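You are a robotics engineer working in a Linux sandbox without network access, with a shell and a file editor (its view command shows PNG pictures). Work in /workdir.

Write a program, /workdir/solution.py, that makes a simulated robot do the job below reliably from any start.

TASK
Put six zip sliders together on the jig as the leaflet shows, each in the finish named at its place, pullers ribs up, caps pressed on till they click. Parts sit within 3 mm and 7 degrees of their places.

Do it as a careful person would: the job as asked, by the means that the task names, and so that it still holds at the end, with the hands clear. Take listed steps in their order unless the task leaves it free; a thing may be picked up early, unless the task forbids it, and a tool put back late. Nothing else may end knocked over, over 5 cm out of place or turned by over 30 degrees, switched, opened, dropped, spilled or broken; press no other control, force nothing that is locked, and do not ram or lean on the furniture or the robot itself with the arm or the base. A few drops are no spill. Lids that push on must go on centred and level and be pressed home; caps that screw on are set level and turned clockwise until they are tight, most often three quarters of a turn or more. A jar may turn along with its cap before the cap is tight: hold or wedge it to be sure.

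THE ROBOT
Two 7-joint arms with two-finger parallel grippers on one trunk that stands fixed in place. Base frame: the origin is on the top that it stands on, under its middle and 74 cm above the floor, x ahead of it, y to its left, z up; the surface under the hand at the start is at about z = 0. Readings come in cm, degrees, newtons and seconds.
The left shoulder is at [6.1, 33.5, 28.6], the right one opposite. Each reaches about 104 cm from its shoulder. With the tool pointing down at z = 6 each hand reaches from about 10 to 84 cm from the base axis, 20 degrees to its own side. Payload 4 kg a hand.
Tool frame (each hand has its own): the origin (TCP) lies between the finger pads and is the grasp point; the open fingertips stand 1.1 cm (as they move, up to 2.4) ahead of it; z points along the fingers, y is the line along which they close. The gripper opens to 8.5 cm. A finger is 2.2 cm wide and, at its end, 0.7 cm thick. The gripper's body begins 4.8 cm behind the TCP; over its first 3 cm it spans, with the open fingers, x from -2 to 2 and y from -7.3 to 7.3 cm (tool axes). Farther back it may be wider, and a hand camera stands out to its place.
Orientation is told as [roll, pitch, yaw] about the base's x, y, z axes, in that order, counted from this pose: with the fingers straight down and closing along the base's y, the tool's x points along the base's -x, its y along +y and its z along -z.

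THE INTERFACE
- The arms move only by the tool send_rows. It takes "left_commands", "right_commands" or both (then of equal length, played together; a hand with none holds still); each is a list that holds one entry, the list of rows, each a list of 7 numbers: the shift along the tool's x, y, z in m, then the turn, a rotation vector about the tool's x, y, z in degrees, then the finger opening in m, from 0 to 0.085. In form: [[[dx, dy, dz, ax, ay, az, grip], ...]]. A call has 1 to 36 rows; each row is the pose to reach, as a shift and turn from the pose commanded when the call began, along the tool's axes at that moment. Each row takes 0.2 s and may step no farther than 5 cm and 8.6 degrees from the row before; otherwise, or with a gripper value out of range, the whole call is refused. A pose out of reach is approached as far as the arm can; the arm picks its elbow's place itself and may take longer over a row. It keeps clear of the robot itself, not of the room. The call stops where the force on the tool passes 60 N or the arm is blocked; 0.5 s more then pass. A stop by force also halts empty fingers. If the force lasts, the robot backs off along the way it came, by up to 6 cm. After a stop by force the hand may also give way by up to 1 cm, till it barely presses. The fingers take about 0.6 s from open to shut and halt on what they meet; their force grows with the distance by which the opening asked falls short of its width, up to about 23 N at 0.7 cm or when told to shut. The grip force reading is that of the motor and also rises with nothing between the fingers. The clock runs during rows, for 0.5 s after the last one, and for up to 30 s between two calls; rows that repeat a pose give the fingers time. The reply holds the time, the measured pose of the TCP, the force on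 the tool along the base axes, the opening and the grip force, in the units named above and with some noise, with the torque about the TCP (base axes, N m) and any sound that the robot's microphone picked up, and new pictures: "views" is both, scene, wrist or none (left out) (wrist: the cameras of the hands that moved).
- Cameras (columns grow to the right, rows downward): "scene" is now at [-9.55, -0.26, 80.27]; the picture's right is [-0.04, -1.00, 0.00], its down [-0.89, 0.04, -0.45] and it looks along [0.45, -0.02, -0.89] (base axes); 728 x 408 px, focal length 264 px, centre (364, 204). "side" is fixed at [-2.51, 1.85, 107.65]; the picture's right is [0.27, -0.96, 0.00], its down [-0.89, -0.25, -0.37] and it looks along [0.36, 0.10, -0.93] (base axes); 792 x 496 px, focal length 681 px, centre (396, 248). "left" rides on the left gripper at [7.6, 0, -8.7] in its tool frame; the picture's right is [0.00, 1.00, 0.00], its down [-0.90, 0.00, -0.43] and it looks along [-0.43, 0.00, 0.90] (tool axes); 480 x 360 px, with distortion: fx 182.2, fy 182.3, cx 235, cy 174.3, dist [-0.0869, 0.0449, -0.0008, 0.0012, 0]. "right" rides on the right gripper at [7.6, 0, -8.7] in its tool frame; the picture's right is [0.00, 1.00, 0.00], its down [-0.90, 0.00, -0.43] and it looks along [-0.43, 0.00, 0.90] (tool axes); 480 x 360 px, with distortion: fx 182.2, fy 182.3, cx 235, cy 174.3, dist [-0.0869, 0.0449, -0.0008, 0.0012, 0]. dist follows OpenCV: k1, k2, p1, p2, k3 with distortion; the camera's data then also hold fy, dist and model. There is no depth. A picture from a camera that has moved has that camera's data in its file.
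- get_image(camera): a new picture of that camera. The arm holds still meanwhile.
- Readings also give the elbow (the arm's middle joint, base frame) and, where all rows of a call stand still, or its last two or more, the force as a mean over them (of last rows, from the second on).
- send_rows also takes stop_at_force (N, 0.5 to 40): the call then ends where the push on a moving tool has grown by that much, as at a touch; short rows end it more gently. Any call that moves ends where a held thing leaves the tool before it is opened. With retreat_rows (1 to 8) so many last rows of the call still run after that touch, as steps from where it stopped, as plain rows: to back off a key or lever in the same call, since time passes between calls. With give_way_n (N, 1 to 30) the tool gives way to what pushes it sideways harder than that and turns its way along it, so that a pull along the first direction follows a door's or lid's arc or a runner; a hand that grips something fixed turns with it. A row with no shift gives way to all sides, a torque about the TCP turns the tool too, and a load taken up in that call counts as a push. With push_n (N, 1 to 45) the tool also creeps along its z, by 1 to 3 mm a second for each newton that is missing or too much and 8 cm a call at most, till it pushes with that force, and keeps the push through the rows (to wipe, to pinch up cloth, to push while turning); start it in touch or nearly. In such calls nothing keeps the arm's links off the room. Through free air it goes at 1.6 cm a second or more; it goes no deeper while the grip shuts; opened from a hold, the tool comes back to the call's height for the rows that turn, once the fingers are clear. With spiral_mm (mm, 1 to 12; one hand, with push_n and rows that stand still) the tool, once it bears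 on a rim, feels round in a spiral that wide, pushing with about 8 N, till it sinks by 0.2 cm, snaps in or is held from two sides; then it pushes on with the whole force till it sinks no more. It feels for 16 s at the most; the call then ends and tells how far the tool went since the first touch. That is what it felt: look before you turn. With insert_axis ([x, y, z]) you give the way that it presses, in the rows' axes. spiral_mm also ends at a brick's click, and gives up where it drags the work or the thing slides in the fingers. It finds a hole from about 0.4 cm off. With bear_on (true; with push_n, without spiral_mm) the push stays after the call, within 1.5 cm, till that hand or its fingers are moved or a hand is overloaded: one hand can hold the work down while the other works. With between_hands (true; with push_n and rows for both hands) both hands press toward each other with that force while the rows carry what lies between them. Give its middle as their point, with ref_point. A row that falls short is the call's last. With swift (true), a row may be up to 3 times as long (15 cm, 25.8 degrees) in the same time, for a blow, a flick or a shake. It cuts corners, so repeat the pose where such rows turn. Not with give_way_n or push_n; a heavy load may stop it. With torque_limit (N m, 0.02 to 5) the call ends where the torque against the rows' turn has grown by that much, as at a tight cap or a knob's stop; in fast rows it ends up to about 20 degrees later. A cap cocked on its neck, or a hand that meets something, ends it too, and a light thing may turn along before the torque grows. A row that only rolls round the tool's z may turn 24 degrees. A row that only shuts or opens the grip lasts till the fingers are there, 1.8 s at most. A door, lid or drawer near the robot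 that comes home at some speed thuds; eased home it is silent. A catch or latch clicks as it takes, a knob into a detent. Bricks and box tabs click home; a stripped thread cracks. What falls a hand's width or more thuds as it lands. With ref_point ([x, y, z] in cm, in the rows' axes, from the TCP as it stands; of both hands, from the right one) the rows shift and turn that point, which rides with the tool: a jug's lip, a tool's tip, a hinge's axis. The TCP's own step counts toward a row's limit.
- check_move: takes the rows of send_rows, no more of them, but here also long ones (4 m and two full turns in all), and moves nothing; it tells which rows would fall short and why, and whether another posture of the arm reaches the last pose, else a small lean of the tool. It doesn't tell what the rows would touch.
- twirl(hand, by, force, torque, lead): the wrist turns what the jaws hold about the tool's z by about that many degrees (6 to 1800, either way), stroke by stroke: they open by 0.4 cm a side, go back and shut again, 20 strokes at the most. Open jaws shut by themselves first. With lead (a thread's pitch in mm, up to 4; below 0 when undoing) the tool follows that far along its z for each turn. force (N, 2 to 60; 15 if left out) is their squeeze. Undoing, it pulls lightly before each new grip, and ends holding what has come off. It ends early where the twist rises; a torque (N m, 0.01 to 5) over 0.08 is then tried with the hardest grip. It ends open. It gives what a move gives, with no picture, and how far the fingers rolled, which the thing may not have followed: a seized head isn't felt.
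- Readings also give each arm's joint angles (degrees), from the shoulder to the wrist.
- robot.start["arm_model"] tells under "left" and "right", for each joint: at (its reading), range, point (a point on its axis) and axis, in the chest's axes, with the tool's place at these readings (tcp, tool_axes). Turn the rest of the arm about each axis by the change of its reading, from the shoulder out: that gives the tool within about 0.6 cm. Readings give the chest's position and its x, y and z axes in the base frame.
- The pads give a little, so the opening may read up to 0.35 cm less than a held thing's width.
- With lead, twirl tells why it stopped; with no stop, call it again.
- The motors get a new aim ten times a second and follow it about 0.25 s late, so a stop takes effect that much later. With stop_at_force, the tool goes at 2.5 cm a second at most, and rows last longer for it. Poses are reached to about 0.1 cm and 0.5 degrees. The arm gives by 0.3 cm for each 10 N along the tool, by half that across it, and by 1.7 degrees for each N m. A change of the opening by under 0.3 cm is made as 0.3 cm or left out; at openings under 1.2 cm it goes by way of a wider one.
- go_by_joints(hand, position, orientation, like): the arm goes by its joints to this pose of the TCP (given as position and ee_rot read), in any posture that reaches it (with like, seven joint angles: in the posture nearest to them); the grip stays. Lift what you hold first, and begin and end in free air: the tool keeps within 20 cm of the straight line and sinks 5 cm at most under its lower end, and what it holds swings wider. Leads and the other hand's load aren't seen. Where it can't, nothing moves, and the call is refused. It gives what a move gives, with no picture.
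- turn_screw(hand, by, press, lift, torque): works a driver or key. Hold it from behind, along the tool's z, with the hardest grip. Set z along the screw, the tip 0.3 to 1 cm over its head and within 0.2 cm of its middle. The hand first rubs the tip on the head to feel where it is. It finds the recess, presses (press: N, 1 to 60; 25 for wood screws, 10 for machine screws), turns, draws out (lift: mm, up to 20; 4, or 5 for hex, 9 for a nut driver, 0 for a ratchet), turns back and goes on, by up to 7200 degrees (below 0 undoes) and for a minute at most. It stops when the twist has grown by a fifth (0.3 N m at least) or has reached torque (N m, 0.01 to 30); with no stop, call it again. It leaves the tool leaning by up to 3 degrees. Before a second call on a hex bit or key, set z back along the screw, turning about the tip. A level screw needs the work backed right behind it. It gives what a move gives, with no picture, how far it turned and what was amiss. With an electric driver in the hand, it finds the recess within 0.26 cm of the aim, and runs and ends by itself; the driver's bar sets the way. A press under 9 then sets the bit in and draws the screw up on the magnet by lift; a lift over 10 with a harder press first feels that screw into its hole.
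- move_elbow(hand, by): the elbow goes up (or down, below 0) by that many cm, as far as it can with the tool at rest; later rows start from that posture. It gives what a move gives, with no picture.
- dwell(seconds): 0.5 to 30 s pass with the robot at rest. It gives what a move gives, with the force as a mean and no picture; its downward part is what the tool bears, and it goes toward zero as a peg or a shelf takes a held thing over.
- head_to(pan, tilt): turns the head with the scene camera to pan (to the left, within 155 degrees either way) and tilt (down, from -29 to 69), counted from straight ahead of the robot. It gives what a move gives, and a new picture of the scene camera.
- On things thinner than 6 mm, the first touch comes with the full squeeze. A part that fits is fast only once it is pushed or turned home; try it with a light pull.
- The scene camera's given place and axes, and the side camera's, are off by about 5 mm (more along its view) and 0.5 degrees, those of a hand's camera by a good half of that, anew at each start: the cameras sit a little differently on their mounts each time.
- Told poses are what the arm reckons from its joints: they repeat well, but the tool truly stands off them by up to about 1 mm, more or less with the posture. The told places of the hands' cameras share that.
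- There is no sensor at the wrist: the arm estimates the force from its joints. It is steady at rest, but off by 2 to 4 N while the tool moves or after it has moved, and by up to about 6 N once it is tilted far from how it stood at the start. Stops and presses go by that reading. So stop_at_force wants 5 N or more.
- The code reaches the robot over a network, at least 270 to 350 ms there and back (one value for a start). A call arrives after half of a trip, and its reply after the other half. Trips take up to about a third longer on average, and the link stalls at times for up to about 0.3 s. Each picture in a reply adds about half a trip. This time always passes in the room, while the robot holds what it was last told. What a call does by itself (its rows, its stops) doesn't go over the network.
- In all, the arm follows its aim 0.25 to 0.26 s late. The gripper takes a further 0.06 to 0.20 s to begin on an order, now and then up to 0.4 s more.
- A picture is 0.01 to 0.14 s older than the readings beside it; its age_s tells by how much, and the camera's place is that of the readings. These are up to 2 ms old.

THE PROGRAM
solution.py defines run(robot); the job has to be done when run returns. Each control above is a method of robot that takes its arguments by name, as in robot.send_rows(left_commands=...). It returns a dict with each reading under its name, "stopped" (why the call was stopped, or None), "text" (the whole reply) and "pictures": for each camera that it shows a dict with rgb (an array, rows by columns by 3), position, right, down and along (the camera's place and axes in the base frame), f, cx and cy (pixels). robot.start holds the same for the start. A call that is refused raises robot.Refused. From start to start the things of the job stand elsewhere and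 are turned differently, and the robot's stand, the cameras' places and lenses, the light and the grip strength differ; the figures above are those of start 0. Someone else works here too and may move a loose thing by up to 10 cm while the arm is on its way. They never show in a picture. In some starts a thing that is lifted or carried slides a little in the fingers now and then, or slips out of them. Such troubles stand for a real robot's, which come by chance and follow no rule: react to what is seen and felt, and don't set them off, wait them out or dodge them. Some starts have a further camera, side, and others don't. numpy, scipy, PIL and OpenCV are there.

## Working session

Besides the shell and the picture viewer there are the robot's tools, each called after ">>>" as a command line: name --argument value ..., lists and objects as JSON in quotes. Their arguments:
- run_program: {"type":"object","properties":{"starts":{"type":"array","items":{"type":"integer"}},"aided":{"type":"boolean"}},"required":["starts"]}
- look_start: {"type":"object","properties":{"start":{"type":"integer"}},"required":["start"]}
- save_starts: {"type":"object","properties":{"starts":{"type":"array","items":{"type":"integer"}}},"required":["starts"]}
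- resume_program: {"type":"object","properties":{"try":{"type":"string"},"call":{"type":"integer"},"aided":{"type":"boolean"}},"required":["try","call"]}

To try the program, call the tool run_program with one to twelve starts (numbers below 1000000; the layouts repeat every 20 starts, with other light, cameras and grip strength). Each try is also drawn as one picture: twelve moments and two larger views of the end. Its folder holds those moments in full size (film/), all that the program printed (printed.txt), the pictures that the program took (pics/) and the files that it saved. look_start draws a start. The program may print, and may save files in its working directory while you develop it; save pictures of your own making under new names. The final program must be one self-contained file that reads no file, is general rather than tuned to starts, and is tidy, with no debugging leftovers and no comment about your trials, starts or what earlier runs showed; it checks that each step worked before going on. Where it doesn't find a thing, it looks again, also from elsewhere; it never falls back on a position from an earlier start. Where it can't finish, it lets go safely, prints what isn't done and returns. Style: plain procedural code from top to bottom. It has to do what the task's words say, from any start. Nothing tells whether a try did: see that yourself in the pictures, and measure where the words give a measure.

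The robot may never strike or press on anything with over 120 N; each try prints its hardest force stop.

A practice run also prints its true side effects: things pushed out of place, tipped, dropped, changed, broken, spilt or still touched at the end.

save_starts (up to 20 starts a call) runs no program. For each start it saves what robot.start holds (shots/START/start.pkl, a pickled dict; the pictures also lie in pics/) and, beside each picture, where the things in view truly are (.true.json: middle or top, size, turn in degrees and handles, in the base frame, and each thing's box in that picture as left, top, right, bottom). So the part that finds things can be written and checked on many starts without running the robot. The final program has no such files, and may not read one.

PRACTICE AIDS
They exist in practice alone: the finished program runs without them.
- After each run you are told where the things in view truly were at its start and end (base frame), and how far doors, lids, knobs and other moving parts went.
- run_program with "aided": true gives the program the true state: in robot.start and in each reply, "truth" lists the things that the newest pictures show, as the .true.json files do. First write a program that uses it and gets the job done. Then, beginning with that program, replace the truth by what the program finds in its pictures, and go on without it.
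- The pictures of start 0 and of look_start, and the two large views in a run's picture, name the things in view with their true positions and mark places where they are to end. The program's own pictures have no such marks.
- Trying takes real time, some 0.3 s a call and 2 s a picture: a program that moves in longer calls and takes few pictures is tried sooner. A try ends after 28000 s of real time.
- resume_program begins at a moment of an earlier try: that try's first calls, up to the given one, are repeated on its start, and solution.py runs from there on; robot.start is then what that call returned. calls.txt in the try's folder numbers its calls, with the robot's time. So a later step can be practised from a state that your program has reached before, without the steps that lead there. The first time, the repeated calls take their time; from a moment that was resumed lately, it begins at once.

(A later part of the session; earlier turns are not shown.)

>>> run_program --starts '[0,1,2,5,8,10]'

```text
start 0: the program ran to its end; ended at 497 s after 172 calls; force stops 0; side effects: none; picture: runs/038_start0/film.png
truly, at the start (base frame, cm): gold slider body middle [51.5, 31.7, 1.3], turned 59.0 degrees; gold slider puller middle [44.5, 11.2, 1.9], turned -93.0 degrees; black slider body middle [31.9, 42.3, 0.8], turned 123.0 degrees; black slider puller middle [44.5, -9.6, 1.9], turned -92.0 degrees; silver slider body middle [45.3, 35.2, 1.7], turned -96.0 degrees; silver slider puller middle [44.5, 16.6, 1.9], turned -88.0 degrees; black slider body middle [44.9, 27.1, 1.7], turned -39.0 degrees; black slider puller middle [44.5, 6.1, 1.9], turned -89.0 degrees; silver slider body middle [22.2, 34.7, 1.7], turned 118.0 degrees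; silver slider puller middle [44.5, -4.2, 1.9], turned -87.0 degrees; gold slider body middle [39.6, 41.1, 0.8], turned -130.0 degrees; gold slider puller middle [44.5, 0.9, 1.9], turned -91.0 degrees; gold slider cap middle [43.6, -21.4, 1.3], turned -47.0 degrees; black slider cap middle [25.3, -28.1, 1.3], turned -160.0 degrees; silver slider cap middle [41.8, -30.6, 0.4], turned 96.0 degrees; black slider cap middle [39.8, -22.0, 1.3], turned -3.0 degrees
truly, at the end (base frame, cm): gold slider body middle [51.5, 31.7, 1.3], turned 59.0 degrees; gold slider puller middle [44.6, 6.0, 1.9], turned -85.0 degrees; black slider body middle [31.9, 42.3, 0.8], turned 123.0 degrees; black slider puller middle [44.5, -9.6, 1.9], turned -92.0 degrees; silver slider body middle [45.3, 35.2, 1.7], turned -96.0 degrees; silver slider puller middle [44.6, 16.5, 1.9], turned -90.0 degrees; black slider body middle [44.9, 27.1, 1.7], turned -40.0 degrees; black slider puller middle [44.6, 6.1, 2.2], turned -90.0 degrees; silver slider body middle [22.2, 34.7, 1.7], turned 117.0 degrees; silver slider puller middle [44.7, -4.2, 1.9], turned -90.0 degrees; gold slider body middle [39.6, 41.1, 0.8], turned -130.0 degrees; gold slider puller middle [44.5, 0.8, 1.9], turned -91.0 degrees; gold slider cap middle [43.6, -21.4, 1.3], turned -47.0 degrees; black slider cap middle [25.3, -28.1, 1.3], turned -160.0 degrees; silver slider cap middle [41.8, -30.6, 0.4], turned 96.0 degrees; black slider cap middle [39.8, -22.0, 1.3], turned -3.0 degrees
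Not done: the gold puller at place 1 from the left.
Not done: the gold cap at place 1 from the left.
Not done: the black puller at place 2 from the left.
Not done: the black cap at place 2 from the left.
Not done: the silver puller at place 3 from the left.
Not done: the silver cap at place 3 from the left.
Not done: the black puller at place 4 from the left.
Not done: the black cap at place 4 from the left.
Not done: the silver puller at place 5 from the left.
Not done: the silver cap at place 5 from the left.
Not done: the gold puller at place 6 from the left.
Not done: the gold cap at place 6 from the left.

start 1: the program ran to its end; ended at 542 s after 173 calls; force stops 0; side effects: none; picture: runs/038_start1/film.png
truly, at the start (base frame, cm): gold slider body middle [18.6, 29.1, 1.7], turned 82.0 degrees; gold slider puller middle [39.5, 6.2, 1.9], turned -93.0 degrees; black slider body middle [29.0, 37.6, 0.8], turned -144.0 degrees; black slider puller middle [39.5, -14.6, 1.9], turned -92.0 degrees; silver slider body middle [22.3, 22.4, 1.7], turned -179.0 degrees; silver slider puller middle [39.5, 11.6, 1.9], turned -88.0 degrees; black slider body middle [38.4, 32.2, 1.5], turned 118.0 degrees; black slider puller middle [39.5, 1.1, 1.9], turned -89.0 degrees; silver slider body middle [26.6, 22.7, 1.7], turned 177.0 degrees; silver slider puller middle [39.5, -9.2, 1.9], turned -87.0 degrees; gold slider body middle [31.8, 28.5, 1.7], turned -105.0 degrees; gold slider puller middle [39.5, -4.1, 1.9], turned -91.0 degrees; gold slider cap middle [37.0, -24.1, 1.3], turned -83.0 degrees; black slider cap middle [15.0, -34.5, 0.4], turned -23.0 degrees; silver slider cap middle [30.1, -32.0, 1.3], turned 73.0 degrees; black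 slider cap middle [29.5, -24.1, 1.3], turned -79.0 degrees
truly, at the end (base frame, cm): gold slider body middle [18.6, 29.1, 1.7], turned 82.0 degrees; gold slider puller middle [39.4, 1.2, 2.1], turned -77.0 degrees; black slider body middle [29.0, 37.6, 0.8], turned -144.0 degrees; black slider puller middle [39.5, -14.6, 1.9], turned -92.0 degrees; silver slider body middle [22.3, 22.4, 1.7], turned -179.0 degrees; silver slider puller middle [39.1, 1.3, 2.3], turned 107.0 degrees; black slider body middle [38.4, 32.2, 1.5], turned 118.0 degrees; black slider puller middle [39.9, 0.0, 1.9], turned -63.0 degrees; silver slider body middle [26.6, 22.7, 1.7], turned 177.0 degrees; silver slider puller middle [39.1, -9.4, 1.9], turned -90.0 degrees; gold slider body middle [31.8, 28.5, 1.7], turned -105.0 degrees; gold slider puller middle [38.4, -8.6, 2.2], turned -85.0 degrees; gold slider cap middle [37.0, -24.1, 1.3], turned -83.0 degrees; black slider cap middle [15.0, -34.5, 0.4], turned -23.0 degrees; silver slider cap middle [30.1, -32.0, 1.3], turned 73.0 degrees; black slider cap middle [29.5, -24.1, 1.3], turned -79.0 degrees
Not done: the gold puller at place 1 from the left.
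Not done: the gold cap at place 1 from the left.
Not done: the black puller at place 2 from the left.
Not done: the black cap at place 2 from the left.
Not done: the silver puller at place 3 from the left.
Not done: the silver cap at place 3 from the left.
Not done: the black puller at place 4 from the left.
Not done: the black cap at place 4 from the left.
Not done: the silver puller at place 5 from the left.
Not done: the silver cap at place 5 from the left.
Not done: the gold puller at place 6 from the left.
Not done: the gold cap at place 6 from the left.

start 2: the program ran to its end; ended at 384 s after 111 calls; force stops 0; side effects: none; picture: runs/038_start2/film.png
truly, at the start (base frame, cm): gold slider body middle [25.2, 18.6, 1.7], turned -144.0 degrees; gold slider puller middle [44.5, 1.2, 1.9], turned -93.0 degrees; black slider body middle [35.2, 22.2, 1.7], turned 145.0 degrees; black slider puller middle [44.5, -19.6, 1.9], turned -92.0 degrees; silver slider body middle [46.0, 25.2, 1.7], turned 35.0 degrees; silver slider puller middle [44.5, 6.6, 1.9], turned -88.0 degrees; black slider body middle [46.2, 18.1, 1.7], turned 68.0 degrees; black slider puller middle [44.5, -3.8, 1.9], turned -89.0 degrees; silver slider body middle [23.2, 27.7, 0.8], turned -100.0 degrees; silver slider puller middle [44.5, -14.1, 1.9], turned -87.0 degrees; gold slider body middle [38.3, 31.9, 0.8], turned 143.0 degrees; gold slider puller middle [44.5, -9.1, 1.9], turned -91.0 degrees; gold slider cap middle [42.0, -29.1, 1.3], turned -83.0 degrees; black slider cap middle [24.1, -39.0, 1.3], turned -153.0 degrees; silver slider cap middle [37.9, -38.4, 1.3], turned -22.0 degrees; black slider cap middle [32.4, -32.2, 1.3], turned 52.0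 degrees
truly, at the end (base frame, cm): gold slider body middle [25.2, 18.6, 1.7], turned -144.0 degrees; gold slider puller middle [44.5, 1.2, 1.9], turned -93.0 degrees; black slider body middle [35.2, 22.2, 1.7], turned 145.0 degrees; black slider puller middle [44.2, -14.9, 2.2], turned -89.0 degrees; silver slider body middle [46.0, 25.2, 1.7], turned 35.0 degrees; silver slider puller middle [44.5, 6.6, 1.9], turned -88.0 degrees; black slider body middle [46.2, 18.1, 1.7], turned 68.0 degrees; black slider puller middle [44.5, -3.8, 1.9], turned -89.0 degrees; silver slider body middle [23.2, 27.7, 0.8], turned -100.0 degrees; silver slider puller middle [44.1, -14.4, 1.9], turned -90.0 degrees; gold slider body middle [38.3, 31.9, 0.8], turned 143.0 degrees; gold slider puller middle [44.5, -9.1, 1.9], turned -91.0 degrees; gold slider cap middle [42.0, -29.1, 1.3], turned -83.0 degrees; black slider cap middle [24.1, -39.0, 1.3], turned -153.0 degrees; silver slider cap middle [37.9, -38.4, 1.3], turned -22.0 degrees; black slider cap middle [32.4, -32.2, 1.3], turned 52.0 degrees
Not done: the gold puller at place 1 from the left.
Not done: the gold cap at place 1 from the left.
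Not done: the black puller at place 2 from the left.
Not done: the black cap at place 2 from the left.
Not done: the silver puller at place 3 from the left.
Not done: the silver cap at place 3 from the left.
Not done: the black puller at place 4 from the left.
Not done: the black cap at place 4 from the left.
Not done: the silver puller at place 5 from the left.
Not done: the silver cap at place 5 from the left.
Not done: the gold puller at place 6 from the left.
Not done: the gold cap at place 6 from the left.

start 5: the program ran to its end; ended at 322 s after 108 calls; force stops 0; side effects: none; picture: runs/038_start5/film.png
truly, at the start (base frame, cm): gold slider body middle [18.9, 29.2, 1.7], turned -162.0 degrees; gold slider puller middle [39.5, 16.2, 1.9], turned -93.0 degrees; black slider body middle [26.7, 47.0, 0.8], turned 1.0 degrees; black slider puller middle [39.5, -4.6, 1.9], turned -92.0 degrees; silver slider body middle [18.9, 43.1, 0.8], turned -73.0 degrees; silver slider puller middle [39.5, 21.6, 1.9], turned -88.0 degrees; black slider body middle [37.0, 31.1, 1.7], turned -92.0 degrees; black slider puller middle [39.5, 11.2, 1.9], turned -89.0 degrees; silver slider body middle [42.5, 38.3, 1.7], turned 4.0 degrees; silver slider puller middle [39.5, 0.9, 1.9], turned -87.0 degrees; gold slider body middle [34.4, 45.6, 0.8], turned 47.0 degrees; gold slider puller middle [39.5, 5.9, 1.9], turned -91.0 degrees; gold slider cap middle [32.6, -14.5, 1.3], turned 128.0 degrees; black slider cap middle [14.9, -24.9, 0.5], turned 14.0 degrees; silver slider cap middle [29.5, -20.3, 1.3], turned -93.0 degrees; black slider cap middle [26.9, -15.5, 1.3], turned 52.0 degrees
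truly, at the end (base frame, cm): gold slider body middle [18.9, 29.2, 1.7], turned -162.0 degrees; gold slider puller middle [39.8, 16.7, 1.9], turned -92.0 degrees; black slider body middle [26.7, 47.0, 0.8], turned 1.0 degrees; black slider puller middle [39.5, -4.6, 1.9], turned -92.0 degrees; silver slider body middle [18.9, 43.1, 0.8], turned -73.0 degrees; silver slider puller middle [39.5, 21.6, 1.9], turned -88.0 degrees; black slider body middle [37.0, 31.1, 1.7], turned -92.0 degrees; black slider puller middle [39.8, 17.1, 2.2], turned -90.0 degrees; silver slider body middle [42.5, 38.3, 1.7], turned 4.0 degrees; silver slider puller middle [39.5, 0.9, 1.9], turned -87.0 degrees; gold slider body middle [34.4, 45.6, 0.8], turned 47.0 degrees; gold slider puller middle [39.5, 5.9, 1.9], turned -91.0 degrees; gold slider cap middle [32.6, -14.5, 1.3], turned 128.0 degrees; black slider cap middle [14.9, -24.9, 0.5], turned 14.0 degrees; silver slider cap middle [29.5, -20.3, 1.3], turned -93.0 degrees; black slider cap middle [26.9, -15.5, 1.3], turned 52.0 degrees
Not done: the gold puller at place 1 from the left.
Not done: the gold cap at place 1 from the left.
Not done: the black puller at place 2 from the left.
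Not done: the black cap at place 2 from the left.
Not done: the silver puller at place 3 from the left.
Not done: the silver cap at place 3 from the left.
Not done: the black puller at place 4 from the left.
Not done: the black cap at place 4 from the left.
Not done: the silver puller at place 5 from the left.
Not done: the silver cap at place 5 from the left.
Not done: the gold puller at place 6 from the left.
Not done: the gold cap at place 6 from the left.

start 8: the program ran to its end; ended at 358 s after 114 calls; force stops 0; side effects: none; picture: runs/038_start8/film.png
truly, at the start (base frame, cm): gold slider body middle [40.1, 21.8, 1.7], turned -169.0 degrees; gold slider puller middle [39.5, 6.2, 1.9], turned -93.0 degrees; black slider body middle [29.7, 37.8, 0.8], turned -64.0 degrees; black slider puller middle [39.5, -14.6, 1.9], turned -92.0 degrees; silver slider body middle [37.0, 27.3, 1.7], turned -95.0 degrees; silver slider puller middle [39.5, 11.6, 1.9], turned -88.0 degrees; black slider body middle [16.8, 22.1, 1.7], turned -4.0 degrees; black slider puller middle [39.5, 1.2, 1.9], turned -89.0 degrees; silver slider body middle [24.0, 20.4, 1.7], turned 142.0 degrees; silver slider puller middle [39.5, -9.1, 1.9], turned -87.0 degrees; gold slider body middle [23.8, 37.6, 0.8], turned -3.0 degrees; gold slider puller middle [39.5, -4.1, 1.9], turned -91.0 degrees; gold slider cap middle [37.0, -24.1, 1.3], turned -83.0 degrees; black slider cap middle [19.2, -39.8, 0.4], turned -29.0 degrees; silver slider cap middle [32.2, -33.5, 1.3], turned -52.0 degrees; black slider cap middle [29.5, -24.1, 1.3], turned -79.0 degrees
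truly, at the end (base frame, cm): gold slider body middle [40.1, 21.8, 1.7], turned -169.0 degrees; gold slider puller middle [39.5, 6.2, 1.9], turned -93.0 degrees; black slider body middle [29.7, 37.8, 0.8], turned -64.0 degrees; black slider puller middle [39.6, -14.7, 1.9], turned -90.0 degrees; silver slider body middle [37.0, 27.3, 1.7], turned -95.0 degrees; silver slider puller middle [39.5, 11.6, 1.9], turned -88.0 degrees; black slider body middle [16.8, 22.1, 1.7], turned -4.0 degrees; black slider puller middle [39.5, 1.2, 1.9], turned -89.0 degrees; silver slider body middle [24.0, 20.4, 1.7], turned 142.0 degrees; silver slider puller middle [39.9, -13.2, 2.1], turned -70.0 degrees; gold slider body middle [23.8, 37.6, 0.8], turned -3.0 degrees; gold slider puller middle [39.5, -4.1, 1.9], turned -91.0 degrees; gold slider cap middle [37.0, -24.1, 1.3], turned -83.0 degrees; black slider cap middle [19.2, -39.8, 0.4], turned -29.0 degrees; silver slider cap middle [32.2, -33.5, 1.3], turned -52.0 degrees; black slider cap middle [29.5, -24.1, 1.3], turned -79.0 degrees
Not done: the gold puller at place 1 from the left.
Not done: the gold cap at place 1 from the left.
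Not done: the black puller at place 2 from the left.
Not done: the black cap at place 2 from the left.
Not done: the silver puller at place 3 from the left.
Not done: the silver cap at place 3 from the left.
Not done: the black puller at place 4 from the left.
Not done: the black cap at place 4 from the left.
Not done: the silver puller at place 5 from the left.
Not done: the silver cap at place 5 from the left.
Not done: the gold puller at place 6 from the left.
Not done: the gold cap at place 6 from the left.

start 10: the program ran to its end; ended at 311 s after 109 calls; force stops 0; side effects: none; picture: runs/038_start10/film.png
truly, at the start (base frame, cm): gold slider body middle [20.9, 22.9, 0.8], turned -69.0 degrees; gold slider puller middle [44.5, -3.8, 1.9], turned -93.0 degrees; black slider body middle [31.6, 17.3, 1.7], turned -136.0 degrees; black slider puller middle [44.5, -24.6, 1.9], turned -92.0 degrees; silver slider body middle [34.4, 11.3, 1.7], turned -43.0 degrees; silver slider puller middle [44.5, 1.6, 1.9], turned -88.0 degrees; black slider body middle [43.1, 19.5, 1.7], turned -151.0 degrees; black slider puller middle [44.5, -8.9, 1.9], turned -89.0 degrees; silver slider body middle [49.0, 18.4, 1.7], turned 139.0 degrees; silver slider puller middle [44.5, -19.2, 1.9], turned -87.0 degrees; gold slider body middle [30.5, 26.1, 0.8], turned -57.0 degrees; gold slider puller middle [44.5, -14.1, 1.9], turned -91.0 degrees; gold slider cap middle [42.0, -34.1, 1.3], turned -83.0 degrees; black slider cap middle [21.5, -38.0, 1.3], turned -71.0 degrees; silver slider cap middle [32.4, -38.3, 1.3], turned -175.0 degrees; black slider cap middle [34.5, -34.1, 1.3], turned -79.0 degrees
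truly, at the end (base frame, cm): gold slider body middle [20.9, 22.9, 0.8], turned -69.0 degrees; gold slider puller middle [44.5, -3.8, 1.9], turned -93.0 degrees; black slider body middle [31.6, 17.3, 1.7], turned -136.0 degrees; black slider puller middle [44.5, -24.6, 1.9], turned -92.0 degrees; silver slider body middle [34.4, 11.3, 1.7], turned -43.0 degrees; silver slider puller middle [44.5, 1.6, 1.9], turned -88.0 degrees; black slider body middle [43.1, 19.5, 1.7], turned -151.0 degrees; black slider puller middle [44.5, -8.9, 1.9], turned -89.0 degrees; silver slider body middle [49.0, 18.4, 1.7], turned 139.0 degrees; silver slider puller middle [44.6, -14.1, 1.9], turned -89.0 degrees; gold slider body middle [30.5, 26.1, 0.8], turned -57.0 degrees; gold slider puller middle [44.8, -15.5, 1.6], turned 160.0 degrees; gold slider cap middle [42.0, -34.1, 1.3], turned -83.0 degrees; black slider cap middle [21.5, -38.0, 1.3], turned -71.0 degrees; silver slider cap middle [32.4, -38.3, 1.3], turned -175.0 degrees; black slider cap middle [34.5, -34.1, 1.3], turned -79.0 degrees
Not done: the gold puller at place 1 from the left.
Not done: the gold cap at place 1 from the left.
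Not done: the black puller at place 2 from the left.
Not done: the black cap at place 2 from the left.
Not done: the silver puller at place 3 from the left.
Not done: the silver cap at place 3 from the left.
Not done: the black puller at place 4 from the left.
Not done: the black cap at place 4 from the left.
Not done: the silver puller at place 5 from the left.
Not done: the silver cap at place 5 from the left.
Not done: the gold puller at place 6 from the left.
Not done: the gold cap at place 6 from the left.
```

```bash
cd /workdir; for r in runs/038*; do echo "#### $r"; sed -n '/^pullers/,$p' $r/dev.txt | grep -vE "^  check|Not done|None$" | cut -c1-185 | head -60; done
```

```text
#### runs/038_start0
pullers 6
  shut c55 [44.9, -4.03, 4.35] F [-0.5, 1.8, 0.2] w 1.68 
== STACK silver on black [44.5, -9.51, 1.87] [0.3, -0.28, -3.47]
lost silver puller [44.5, -9.5, 1.9]
  examine p41 [44.5, -9.5] silver puller [44.74, -9.75, 2.1] y-7 t0 flat s12.8 tr3.0 [0.67, 0.73, 0.8] [0.0, 0.4, 'ribs', 4.6] 
PLAN t192 c70 2 silver puller [44.74, -9.75, 2.1] y-7 t0 left w1.7 o3.3 cost 23.1 lean 0 stop [44.64, -4.17, 1.98] y0 t0
   by_touch True
  felt 0.02 c73 [44.77, -9.75, 4.63] F [0.5, 2.9, 4.6] w 0.0 
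  shut c78 [44.76, -9.72, 4.66] F [1.4, 1.3, 3.7] w 0.0 
  again p45 [44.7, -9.7] silver puller [44.76, -10.55, 1.97] y-5 t11 LEAN s10.4 tr2.5 [0.51, 0.8, 0.73] [0.0, 0.2, 'ribs', 2.1] 
PLAN t226 c83 2 silver puller [44.76, -10.55, 1.97] y-5 t11 left w1.7 o3.3 cost 17.7 lean 17 stop [44.64, -4.17, 1.98] y0 t0
   by_touch False
  shut c87 [42.57, -10.79, 4.45] F [-2.0, 1.5, 0.6] w 1.72 
  put down c90 [42.4, -4.2, 4.47] F [0.0, 0.2, -1.3] w 1.72 
  again p49 [44.6, -4.2] silver puller [44.68, -4.1, 1.87] y-0 t0 flat s12.3 tr2.9 [0.73, 0.7, 0.8] [0.0, 0.4, 'ribs', 4.0] 
  LOWER p52 [44.5, -9.5] black puller [44.52, -9.49, 1.88] y-3 t0 flat s8.2 tr2.2 [0.54, 0.6, 0.64] [-0.0, -0.9, 'ribs', 2.2] 
  shut c102 [44.9, 16.68, 4.13] F [-0.8, 0.5, 0.0] w 1.68 
== STACK silver on gold [44.49, 11.22, 1.89] [0.78, 0.19, 22.08]
lost silver puller [44.5, 11.2, 1.9]
  examine p59 [47.3, 12.4] silver puller [45.16, 11.39, 2.15] y19 t0 flat s11.5 tr2.7 [0.77, 0.76, 0.77] [0.0, 0.5, 'ribs', 5.5] 
PLAN t306 c112 2 silver puller [45.16, 11.39, 2.15] y19 t0 left w6.0 o7.6 cost 19.2 lean 28 stop [44.58, 16.63, 1.98] y0 t0
   by_touch False
  shut c116 [45.18, 11.38, 4.21] F [-4.2, 2.8, 0.3] w 5.96 
  put down c119 [44.6, 16.58, 3.98] F [-0.1, 1.3, 1.5] w 5.96 
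  again p63 [44.6, 16.6] silver puller [44.62, 16.54, 1.89] y0 t0 flat s12.4 tr3.0 [0.75, 0.75, 0.71] [0.0, 0.5, 'ribs', 2.7] 
  LOWER p66 [44.5, 11.2] gold puller [44.53, 11.25, 1.91] y-3 t0 flat s6.9 tr1.6 [0.63, 0.52, 0.59] [1.3, -0.0, 'ribs', 4.1] 
  shut c132 [44.39, 6.18, 4.22] F [-0.5, 2.3, 2.5] w 1.68 
== STACK black on gold [44.53, 11.25, 1.91] [0.03, 0.04, -3.36]
lost black puller [44.5, 11.3, 1.9]
  examine p73 [47.1, 11.3] black puller [44.89, 11.39, 2.15] y-6 t0 flat s3.7 tr1.0 [0.37, 0.4, 0.46] [-0.0, -0.8, 'ribs', 2.7] 
PLAN t384 c142 2 black puller [44.89, 11.39, 2.15] y-6 t0 left w1.7 o3.3 cost 22.9 lean 0 stop [44.61, 6.23, 1.98] y0 t0
   by_touch True
  felt 0.00 c145 [45.01, 11.43, 4.66] F [-0.5, 3.0, 2.9] w 0.0 
  shut c150 [44.91, 11.35, 4.68] F [0.1, 1.7, 3.6] w 0.0 
  again p77 [44.9, 11.4] black puller [44.22, 9.19, 1.99] y-2 t0 flat s9.8 tr2.4 [0.55, 0.67, 0.64] [-0.0, -0.8, 'ribs', 3.1] 
PLAN t441 c155 2 black puller [44.22, 9.19, 1.99] y-2 t0 left w6.0 o7.6 cost 12.7 lean 15 stop [44.61, 6.23, 1.98] y0 t0
   by_touch False
  shut c159 [44.2, 9.13, 3.4] F [-1.2, 1.9, 0.1] w 6.05 
  put down c162 [44.61, 6.17, 3.4] F [-1.3, 2.4, 0.5] w 6.05 
  again p81 [44.6, 6.2] black puller [44.61, 6.21, 1.98] y0 t0 flat s8.0 tr2.0 [0.59, 0.67, 0.41] [-0.0, -0.8, 'ribs', 4.0] 
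END t 488.8 calls 171 pictures 85 cpu 89 MB 340
#### runs/038_start1
pullers 6
  shut c54 [39.73, 6.16, 4.17] F [-0.8, -0.7, 1.0] w 1.73 
== STACK gold on black [39.5, 1.2, 1.9] [-0.2, -0.14, 4.29]
lost gold puller [39.5, 1.2, 1.9]
  examine p38 [39.5, 1.2] gold puller [39.28, 1.14, 2.15] y6 t0 flat s9.4 tr2.2 [0.75, 0.64, 0.65] [1.5, -0.2, 'ribs', 2.4] 
PLAN t170 c64 2 gold puller [39.28, 1.14, 2.15] y6 t0 left w1.7 o3.3 cost 23.1 lean 0 stop [39.66, 6.37, 1.98] y0 t0
   by_touch True
  felt 0.01 c67 [39.31, 1.1, 4.67] F [-1.9, 0.9, 5.8] w 0.0 
  shut c72 [39.26, 1.06, 4.69] F [-1.2, 1.0, 2.8] w 0.0 
  again p42 [39.3, 1.1] gold puller [39.26, 1.46, 2.13] y8 t0 flat s8.7 tr2.1 [0.67, 0.64, 0.67] [1.5, -0.2, 'ribs', 3.2] 
PLAN t204 c77 2 gold puller [39.26, 1.46, 2.13] y8 t0 left w1.7 o3.3 cost 29.0 lean 0 stop [39.66, 6.37, 1.98] y0 t0
   by_touch True
  felt 0.01 c80 [39.31, 1.44, 4.65] F [-1.3, 1.4, 6.6] w 0.0 
  shut c85 [39.34, 1.39, 5.04] F [-1.6, 1.8, 11.1] w 0.53 
  again p46 [39.3, 1.5] gold puller [39.37, 1.17, 2.16] y13 t0 flat s8.9 tr2.1 [0.63, 0.62, 0.66] [1.5, -0.1, 'ribs', 3.1] 
PLAN t240 c90 2 gold puller [39.37, 1.17, 2.16] y13 t0 left w3.8 o5.3 cost 25.3 lean 20 stop [39.66, 6.37, 1.98] y-2 t0
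   by_touch False
  again p50 [39.4, 1.2] gold puller [39.46, 1.19, 2.15] y12 t0 flat s8.2 tr1.9 [0.61, 0.67, 0.63] [1.4, 0.0, 'ribs', 4.3] 
  LOWER p53 [39.5, 1.2] gold puller [39.42, 1.28, 1.94] y-167 t0 flat s3.0 tr0.7 [0.51, 0.62, 0.6] [1.4, -0.1, 'ribs', 3.8] 
  shut c101 [39.65, -4.1, 4.15] F [-0.1, 1.8, 0.8] w 1.68 
== STACK gold on silver [39.53, -9.08, 1.88] [0.12, 0.62, 8.83]
lost gold puller [39.5, -9.1, 1.9]
  examine p60 [39.5, -9.1] gold puller [39.62, -8.4, 2.13] y12 t0 flat s9.5 tr2.3 [0.67, 0.64, 0.64] [1.5, -0.2, 'ribs', 3.2] 
PLAN t321 c111 2 gold puller [39.62, -8.4, 2.13] y12 t0 left w1.7 o3.3 cost 23.1 lean 0 stop [39.69, -4.03, 1.98] y0 t0
   by_touch True
  felt 0.04 c114 [39.69, -8.43, 4.68] F [-1.7, 3.3, 7.2] w 0.0 
  shut c119 [39.62, -8.53, 4.68] F [0.2, 0.4, 3.1] w 0.0 
  again p64 [39.6, -8.4] gold puller [39.61, -8.45, 2.12] y11 t0 flat s9.6 tr2.3 [0.69, 0.62, 0.61] [1.5, -0.2, 'ribs', 3.6] 
PLAN t356 c124 2 gold puller [39.61, -8.45, 2.12] y11 t0 left w1.7 o3.3 cost 26.7 lean 0 stop [39.69, -4.03, 1.98] y0 t0
   by_touch True
  felt 0.04 c128 [39.6, -8.48, 4.67] F [-1.6, 1.6, 5.7] w 0.0 
  shut c133 [39.69, -8.44, 4.65] F [-0.2, 1.4, 4.0] w 0.0 
  elbow left [19.5, 63.5, -65.3, 84.6, 59.4, 70.8, 76.2] [41.58, 21.4, 47.91]
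  !! call 136 left [39.61, -8.43, 7.03] aim [39.6, -8.4, 7.0] None ['left hand out of reach, approached as far as the arm can: row 1']
  elbow now [44.5, 45.4, -10.7, 85.8, 9.9, 49.8, 110.5] [27.71, 12.5, 58.21]
  again p68 [39.6, -8.4] gold puller [39.65, -8.38, 2.14] y11 t0 flat s8.1 tr1.9 [0.61, 0.55, 0.61] [1.5, -0.2, 'ribs', 3.7] 
PLAN t398 c139 2 gold puller [39.65, -8.38, 2.14] y11 t0 right w3.8 o5.3 cost 26.0 lean 20 stop [39.69, -4.03, 2.26] y-4 t12
   by_touch False
  shut c144 [41.1, -7.22, 4.42] F [-0.2, 0.6, 3.1] w 0.0 
  again p72 [39.7, -8.4] gold puller [38.29, -8.56, 2.02] y4 t17 LEAN s6.7 tr1.6 [0.65, 0.63, 0.57] [1.4, -0.1, 'ribs', 4.9] 
  LOWER p75 [39.5, -9.1] gold puller [38.74, -8.7, 2.69] y4 t19 LEAN s2.6 tr0.6 [0.2, 0.36, 0.56] [1.4, -0.1, 'ribs', 4.8] 
  shut c158 [39.32, 11.66, 4.34] F [-0.7, 0.5, 0.9] w 1.68 
== STACK silver on black [39.42, 1.28, 1.94] [0.27, 0.18, 2.51]
lost silver puller [39.4, 1.3, 1.9]
  examine p82 [37.8, -0.8] silver puller [39.1, 1.32, 2.45] y-162 t19 LEAN s7.7 tr1.8 [0.65, 0.63, 0.66] [0.0, 0.5, 'ribs', 3.4] 
END t 527.6 calls 172 pictures 86 cpu 115 MB 343
#### runs/038_start10
pullers 6
  shut c55 [44.28, -14.18, 4.18] F [-0.8, 1.0, -1.8] w 1.68 
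== STACK gold on silver [44.47, -19.13, 1.91] [-0.04, 0.23, 6.24]
lost gold puller [44.5, -19.1, 1.9]
  examine p38 [44.5, -19.1] gold puller [44.42, -18.79, 2.12] y9 t0 flat s10.0 tr2.4 [0.69, 0.7, 0.65] [1.5, -0.2, 'ribs', 3.9] 
PLAN t171 c65 2 gold puller [44.42, -18.79, 2.12] y9 t0 left w1.7 o3.3 cost 23.2 lean 0 stop [44.55, -14.09, 1.98] y-0 t0
   by_touch True
  felt 0.06 c68 [44.52, -18.86, 4.69] F [1.2, 1.1, 2.3] w 0.0 
  shut c73 [44.54, -18.88, 5.19] F [-1.4, 3.6, 8.9] w 0.44 
  again p42 [44.4, -18.8] silver puller [44.35, -20.14, 1.87] y10 t0 flat s12.3 tr2.9 [0.67, 0.81, 0.79] [0.0, 0.2, 'ribs', 3.0] 
PLAN t206 c78 2 silver puller [44.35, -20.14, 1.87] y10 t0 right w3.2 o4.8 cost 27.6 lean 35 stop [44.55, -14.09, 2.29] y-5 t12
   by_touch False
  shut c84 [42.87, -22.07, 4.37] F [3.4, -1.0, 10.9] w 0.0 
  again p46 [44.3, -20.1] silver puller [44.73, -18.67, 1.82] y45 t1 LEAN s8.5 tr2.0 [0.79, 0.7, 0.58] [0.0, 0.4, 'ribs', 1.9] 
PLAN t244 c90 2 silver puller [44.73, -18.67, 1.82] y45 t1 right w6.0 o7.6 cost 22.2 lean 36 stop [44.55, -14.09, 2.07] y-0 t6
   by_touch False
  shut c95 [44.73, -18.21, 3.92] F [2.5, 3.3, 3.5] w 5.96 
  put down c98 [44.64, -13.98, 4.03] F [-1.3, 0.9, 0.6] w 5.96 
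  again p50 [44.6, -14.1] silver puller [44.62, -14.17, 1.95] y1 t0 flat s8.8 tr2.1 [0.53, 0.56, 0.72] [0.0, 0.4, 'ribs', 1.2] 
END t 301.1 calls 108 pictures 54 cpu 42 MB 341
#### runs/038_start2
pullers 6
  shut c54 [44.68, -19.61, 4.12] F [-0.4, 1.0, -0.7] w 1.68 
== STACK black on silver [44.49, -14.13, 1.93] [0.35, 0.16, 3.86]
lost black puller [44.5, -14.1, 1.9]
  examine p38 [44.5, -14.1] black puller [44.93, -14.02, 2.18] y6 t0 flat s6.5 tr1.7 [0.5, 0.48, 0.54] [0.0, -0.9, 'ribs', 2.6] 
PLAN t195 c64 2 black puller [44.93, -14.02, 2.18] y6 t0 left w1.7 o3.3 cost 23.3 lean 0 stop [44.72, -19.47, 1.98] y0 t0
   by_touch True
  felt 0.03 c67 [44.94, -14.03, 4.72] F [0.4, -1.0, 2.3] w 0.0 
  shut c72 [44.98, -14.02, 4.7] F [-0.7, -0.4, 2.7] w 0.0 
  again p42 [44.9, -14.0] black puller [44.95, -14.02, 2.19] y5 t0 flat s5.0 tr1.4 [0.48, 0.47, 0.49] [0.0, -0.9, 'ribs', 2.7] 
PLAN t234 c77 2 black puller [44.95, -14.02, 2.19] y5 t0 left w1.7 o3.3 cost 26.8 lean 0 stop [44.72, -19.47, 1.98] y0 t0
   by_touch True
  felt -0.02 c81 [44.97, -13.96, 4.68] F [-0.3, -1.9, 2.1] w 0.0 
  shut c86 [45.01, -14.05, 4.69] F [-0.2, -1.9, 3.7] w 0.0 
  again p46 [44.9, -14.0] black puller [44.94, -14.88, 2.02] y3 t1 LEAN s6.8 tr1.9 [0.59, 0.62, 0.51] [0.0, -0.8, 'ribs', 4.2] 
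PLAN t279 c91 2 black puller [44.94, -14.88, 2.02] y3 t1 left w6.0 o7.6 cost 20.2 lean 19 stop [44.72, -19.47, 1.98] y0 t0
   by_touch False
  shut c95 [45.38, -15.23, 3.98] F [1.9, 0.7, 1.6] w 4.49 
lost black puller [44.9, -14.9, 2.0]
  examine p56 [44.9, -14.9] black puller [44.29, -14.85, 2.17] y0 t0 flat s5.3 tr1.5 [0.49, 0.56, 0.5] [0.0, -0.8, 'ribs', 4.7] 
END t 368.9 calls 110 pictures 60 cpu 114 MB 410
#### runs/038_start5
pullers 6
  shut c55 [39.95, 11.23, 4.24] F [-2.0, 0.1, 3.4] w 1.66 
== STACK black on gold [39.49, 16.17, 1.91] [0.12, -0.06, 3.36]
lost black puller [39.5, 16.2, 1.9]
  examine p38 [39.5, 16.2] black puller [39.57, 16.07, 2.14] y1 t0 flat s9.4 tr2.3 [0.55, 0.61, 0.66] [0.1, -0.8, 'ribs', 2.6] 
PLAN t170 c65 2 black puller [39.57, 16.07, 2.14] y1 t0 left w1.7 o3.3 cost 22.9 lean 0 stop [39.68, 11.12, 1.98] y0 t0
   by_touch True
  felt 0.03 c68 [39.63, 16.07, 4.68] F [-2.9, 0.5, 5.8] w 0.0 
  shut c73 [39.62, 16.07, 4.7] F [-1.4, 0.5, 2.1] w 0.0 
  again p42 [39.6, 16.1] black puller [39.56, 16.41, 2.14] y2 t0 flat s8.9 tr2.1 [0.54, 0.56, 0.65] [0.1, -0.8, 'ribs', 3.0] 
PLAN t204 c78 2 black puller [39.56, 16.41, 2.14] y2 t0 right w1.7 o3.3 cost 27.9 lean 0 stop [39.68, 11.12, 1.98] y0 t0
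   by_touch True
  felt 0.02 c83 [39.63, 16.47, 4.67] F [-0.6, 0.1, 5.3] w 0.0 
  shut c88 [39.57, 16.48, 4.68] F [-0.7, -0.6, 2.5] w 0.0 
  again p46 [39.6, 16.4] black puller [39.68, 16.43, 2.17] y1 t0 flat s5.6 tr1.5 [0.49, 0.52, 0.44] [0.1, -0.8, 'ribs', 2.0] 
PLAN t248 c93 2 black puller [39.68, 16.43, 2.17] y1 t0 right w3.5 o5.1 cost 26.0 lean 20 stop [39.68, 11.12, 1.98] y1 t0
   by_touch False
  shut c97 [41.65, 15.73, 4.77] F [0.7, -1.4, 3.8] w 0.0 
  again p50 [39.7, 16.4] black puller [39.79, 17.11, 1.96] y0 t0 flat s7.5 tr1.9 [0.53, 0.51, 0.6] [0.0, -0.8, 'ribs', 2.0] 
END t 307.1 calls 107 pictures 54 cpu 58 MB 346
#### runs/038_start8
pullers 6
  shut c54 [39.97, -9.13, 4.12] F [-0.2, -0.2, 2.2] w 1.73 
== STACK silver on black [39.47, -14.55, 1.9] [0.25, 0.16, 2.92]
lost silver puller [39.5, -14.5, 1.9]
  elbow right [-29.6, 31.2, -56.1, 136.4, 49.0, 35.2, 54.7] [24.2, -44.28, 64.81]
  !! call 67 right [31.66, -27.55, 8.44] aim [31.7, -27.5, 8.4] None ['right hand out of reach, approached as far as the arm can: row 1']
  elbow now [4.6, 19.7, -9.2, 137.5, 8.7, 23.1, 98.6] [20.1, -32.4, 68.19]
  jig share [0.76 0.07 0.77]
  examine p44 [39.5, -14.5] silver puller [39.75, -14.42, 2.11] y1 t0 flat s11.4 tr2.7 [0.66, 0.66, 0.69] [-0.0, 0.4, 'ribs', 3.0] 
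PLAN t213 c73 2 silver puller [39.75, -14.42, 2.11] y1 t0 left w1.7 o3.3 cost 23.2 lean 0 stop [39.72, -9.25, 1.98] y0 t0
   by_touch True
  felt -0.03 c76 [39.8, -14.45, 4.59] F [-0.7, 0.0, 4.4] w 0.0 
  shut c81 [39.79, -14.41, 4.61] F [-0.1, 0.3, 3.3] w 0.0 
  again p48 [39.8, -14.4] silver puller [39.61, -14.39, 2.11] y-179 t0 flat s6.7 tr1.6 [0.48, 0.46, 0.57] [-0.0, 0.4, 'ribs', 7.5] 
PLAN t247 c86 2 silver puller [39.61, -14.39, 2.11] y-179 t0 left w1.7 o3.3 cost 24.9 lean 0 stop [39.72, -9.25, 1.98] y0 t0
   by_touch True
  felt -0.05 c90 [39.67, -14.45, 4.57] F [-0.8, 0.0, 4.2] w 0.0 
  shut c95 [39.64, -14.39, 4.6] F [-0.7, -1.0, 3.8] w 0.0 
  again p52 [39.6, -14.4] silver puller [39.94, -13.01, 1.93] y8 t11 LEAN s9.7 tr2.3 [0.75, 0.75, 0.53] [-0.0, 0.5, 'ribs', 2.2] 
PLAN t291 c100 2 silver puller [39.94, -13.01, 1.93] y8 t11 left w1.7 o3.3 cost 20.6 lean 28 stop [39.72, -9.25, 1.98] y0 t0
   by_touch False
  shut c104 [37.24, -12.65, 4.79] F [-0.9, 1.0, 5.9] w 0.38 
  again p56 [39.9, -13.0] silver puller [39.83, -13.23, 1.94] y20 t0 flat s11.3 tr2.7 [0.77, 0.61, 0.69] [-0.0, 0.4, 'ribs', 4.4] 
END t 343.8 calls 113 pictures 60 cpu 74 MB 341
```

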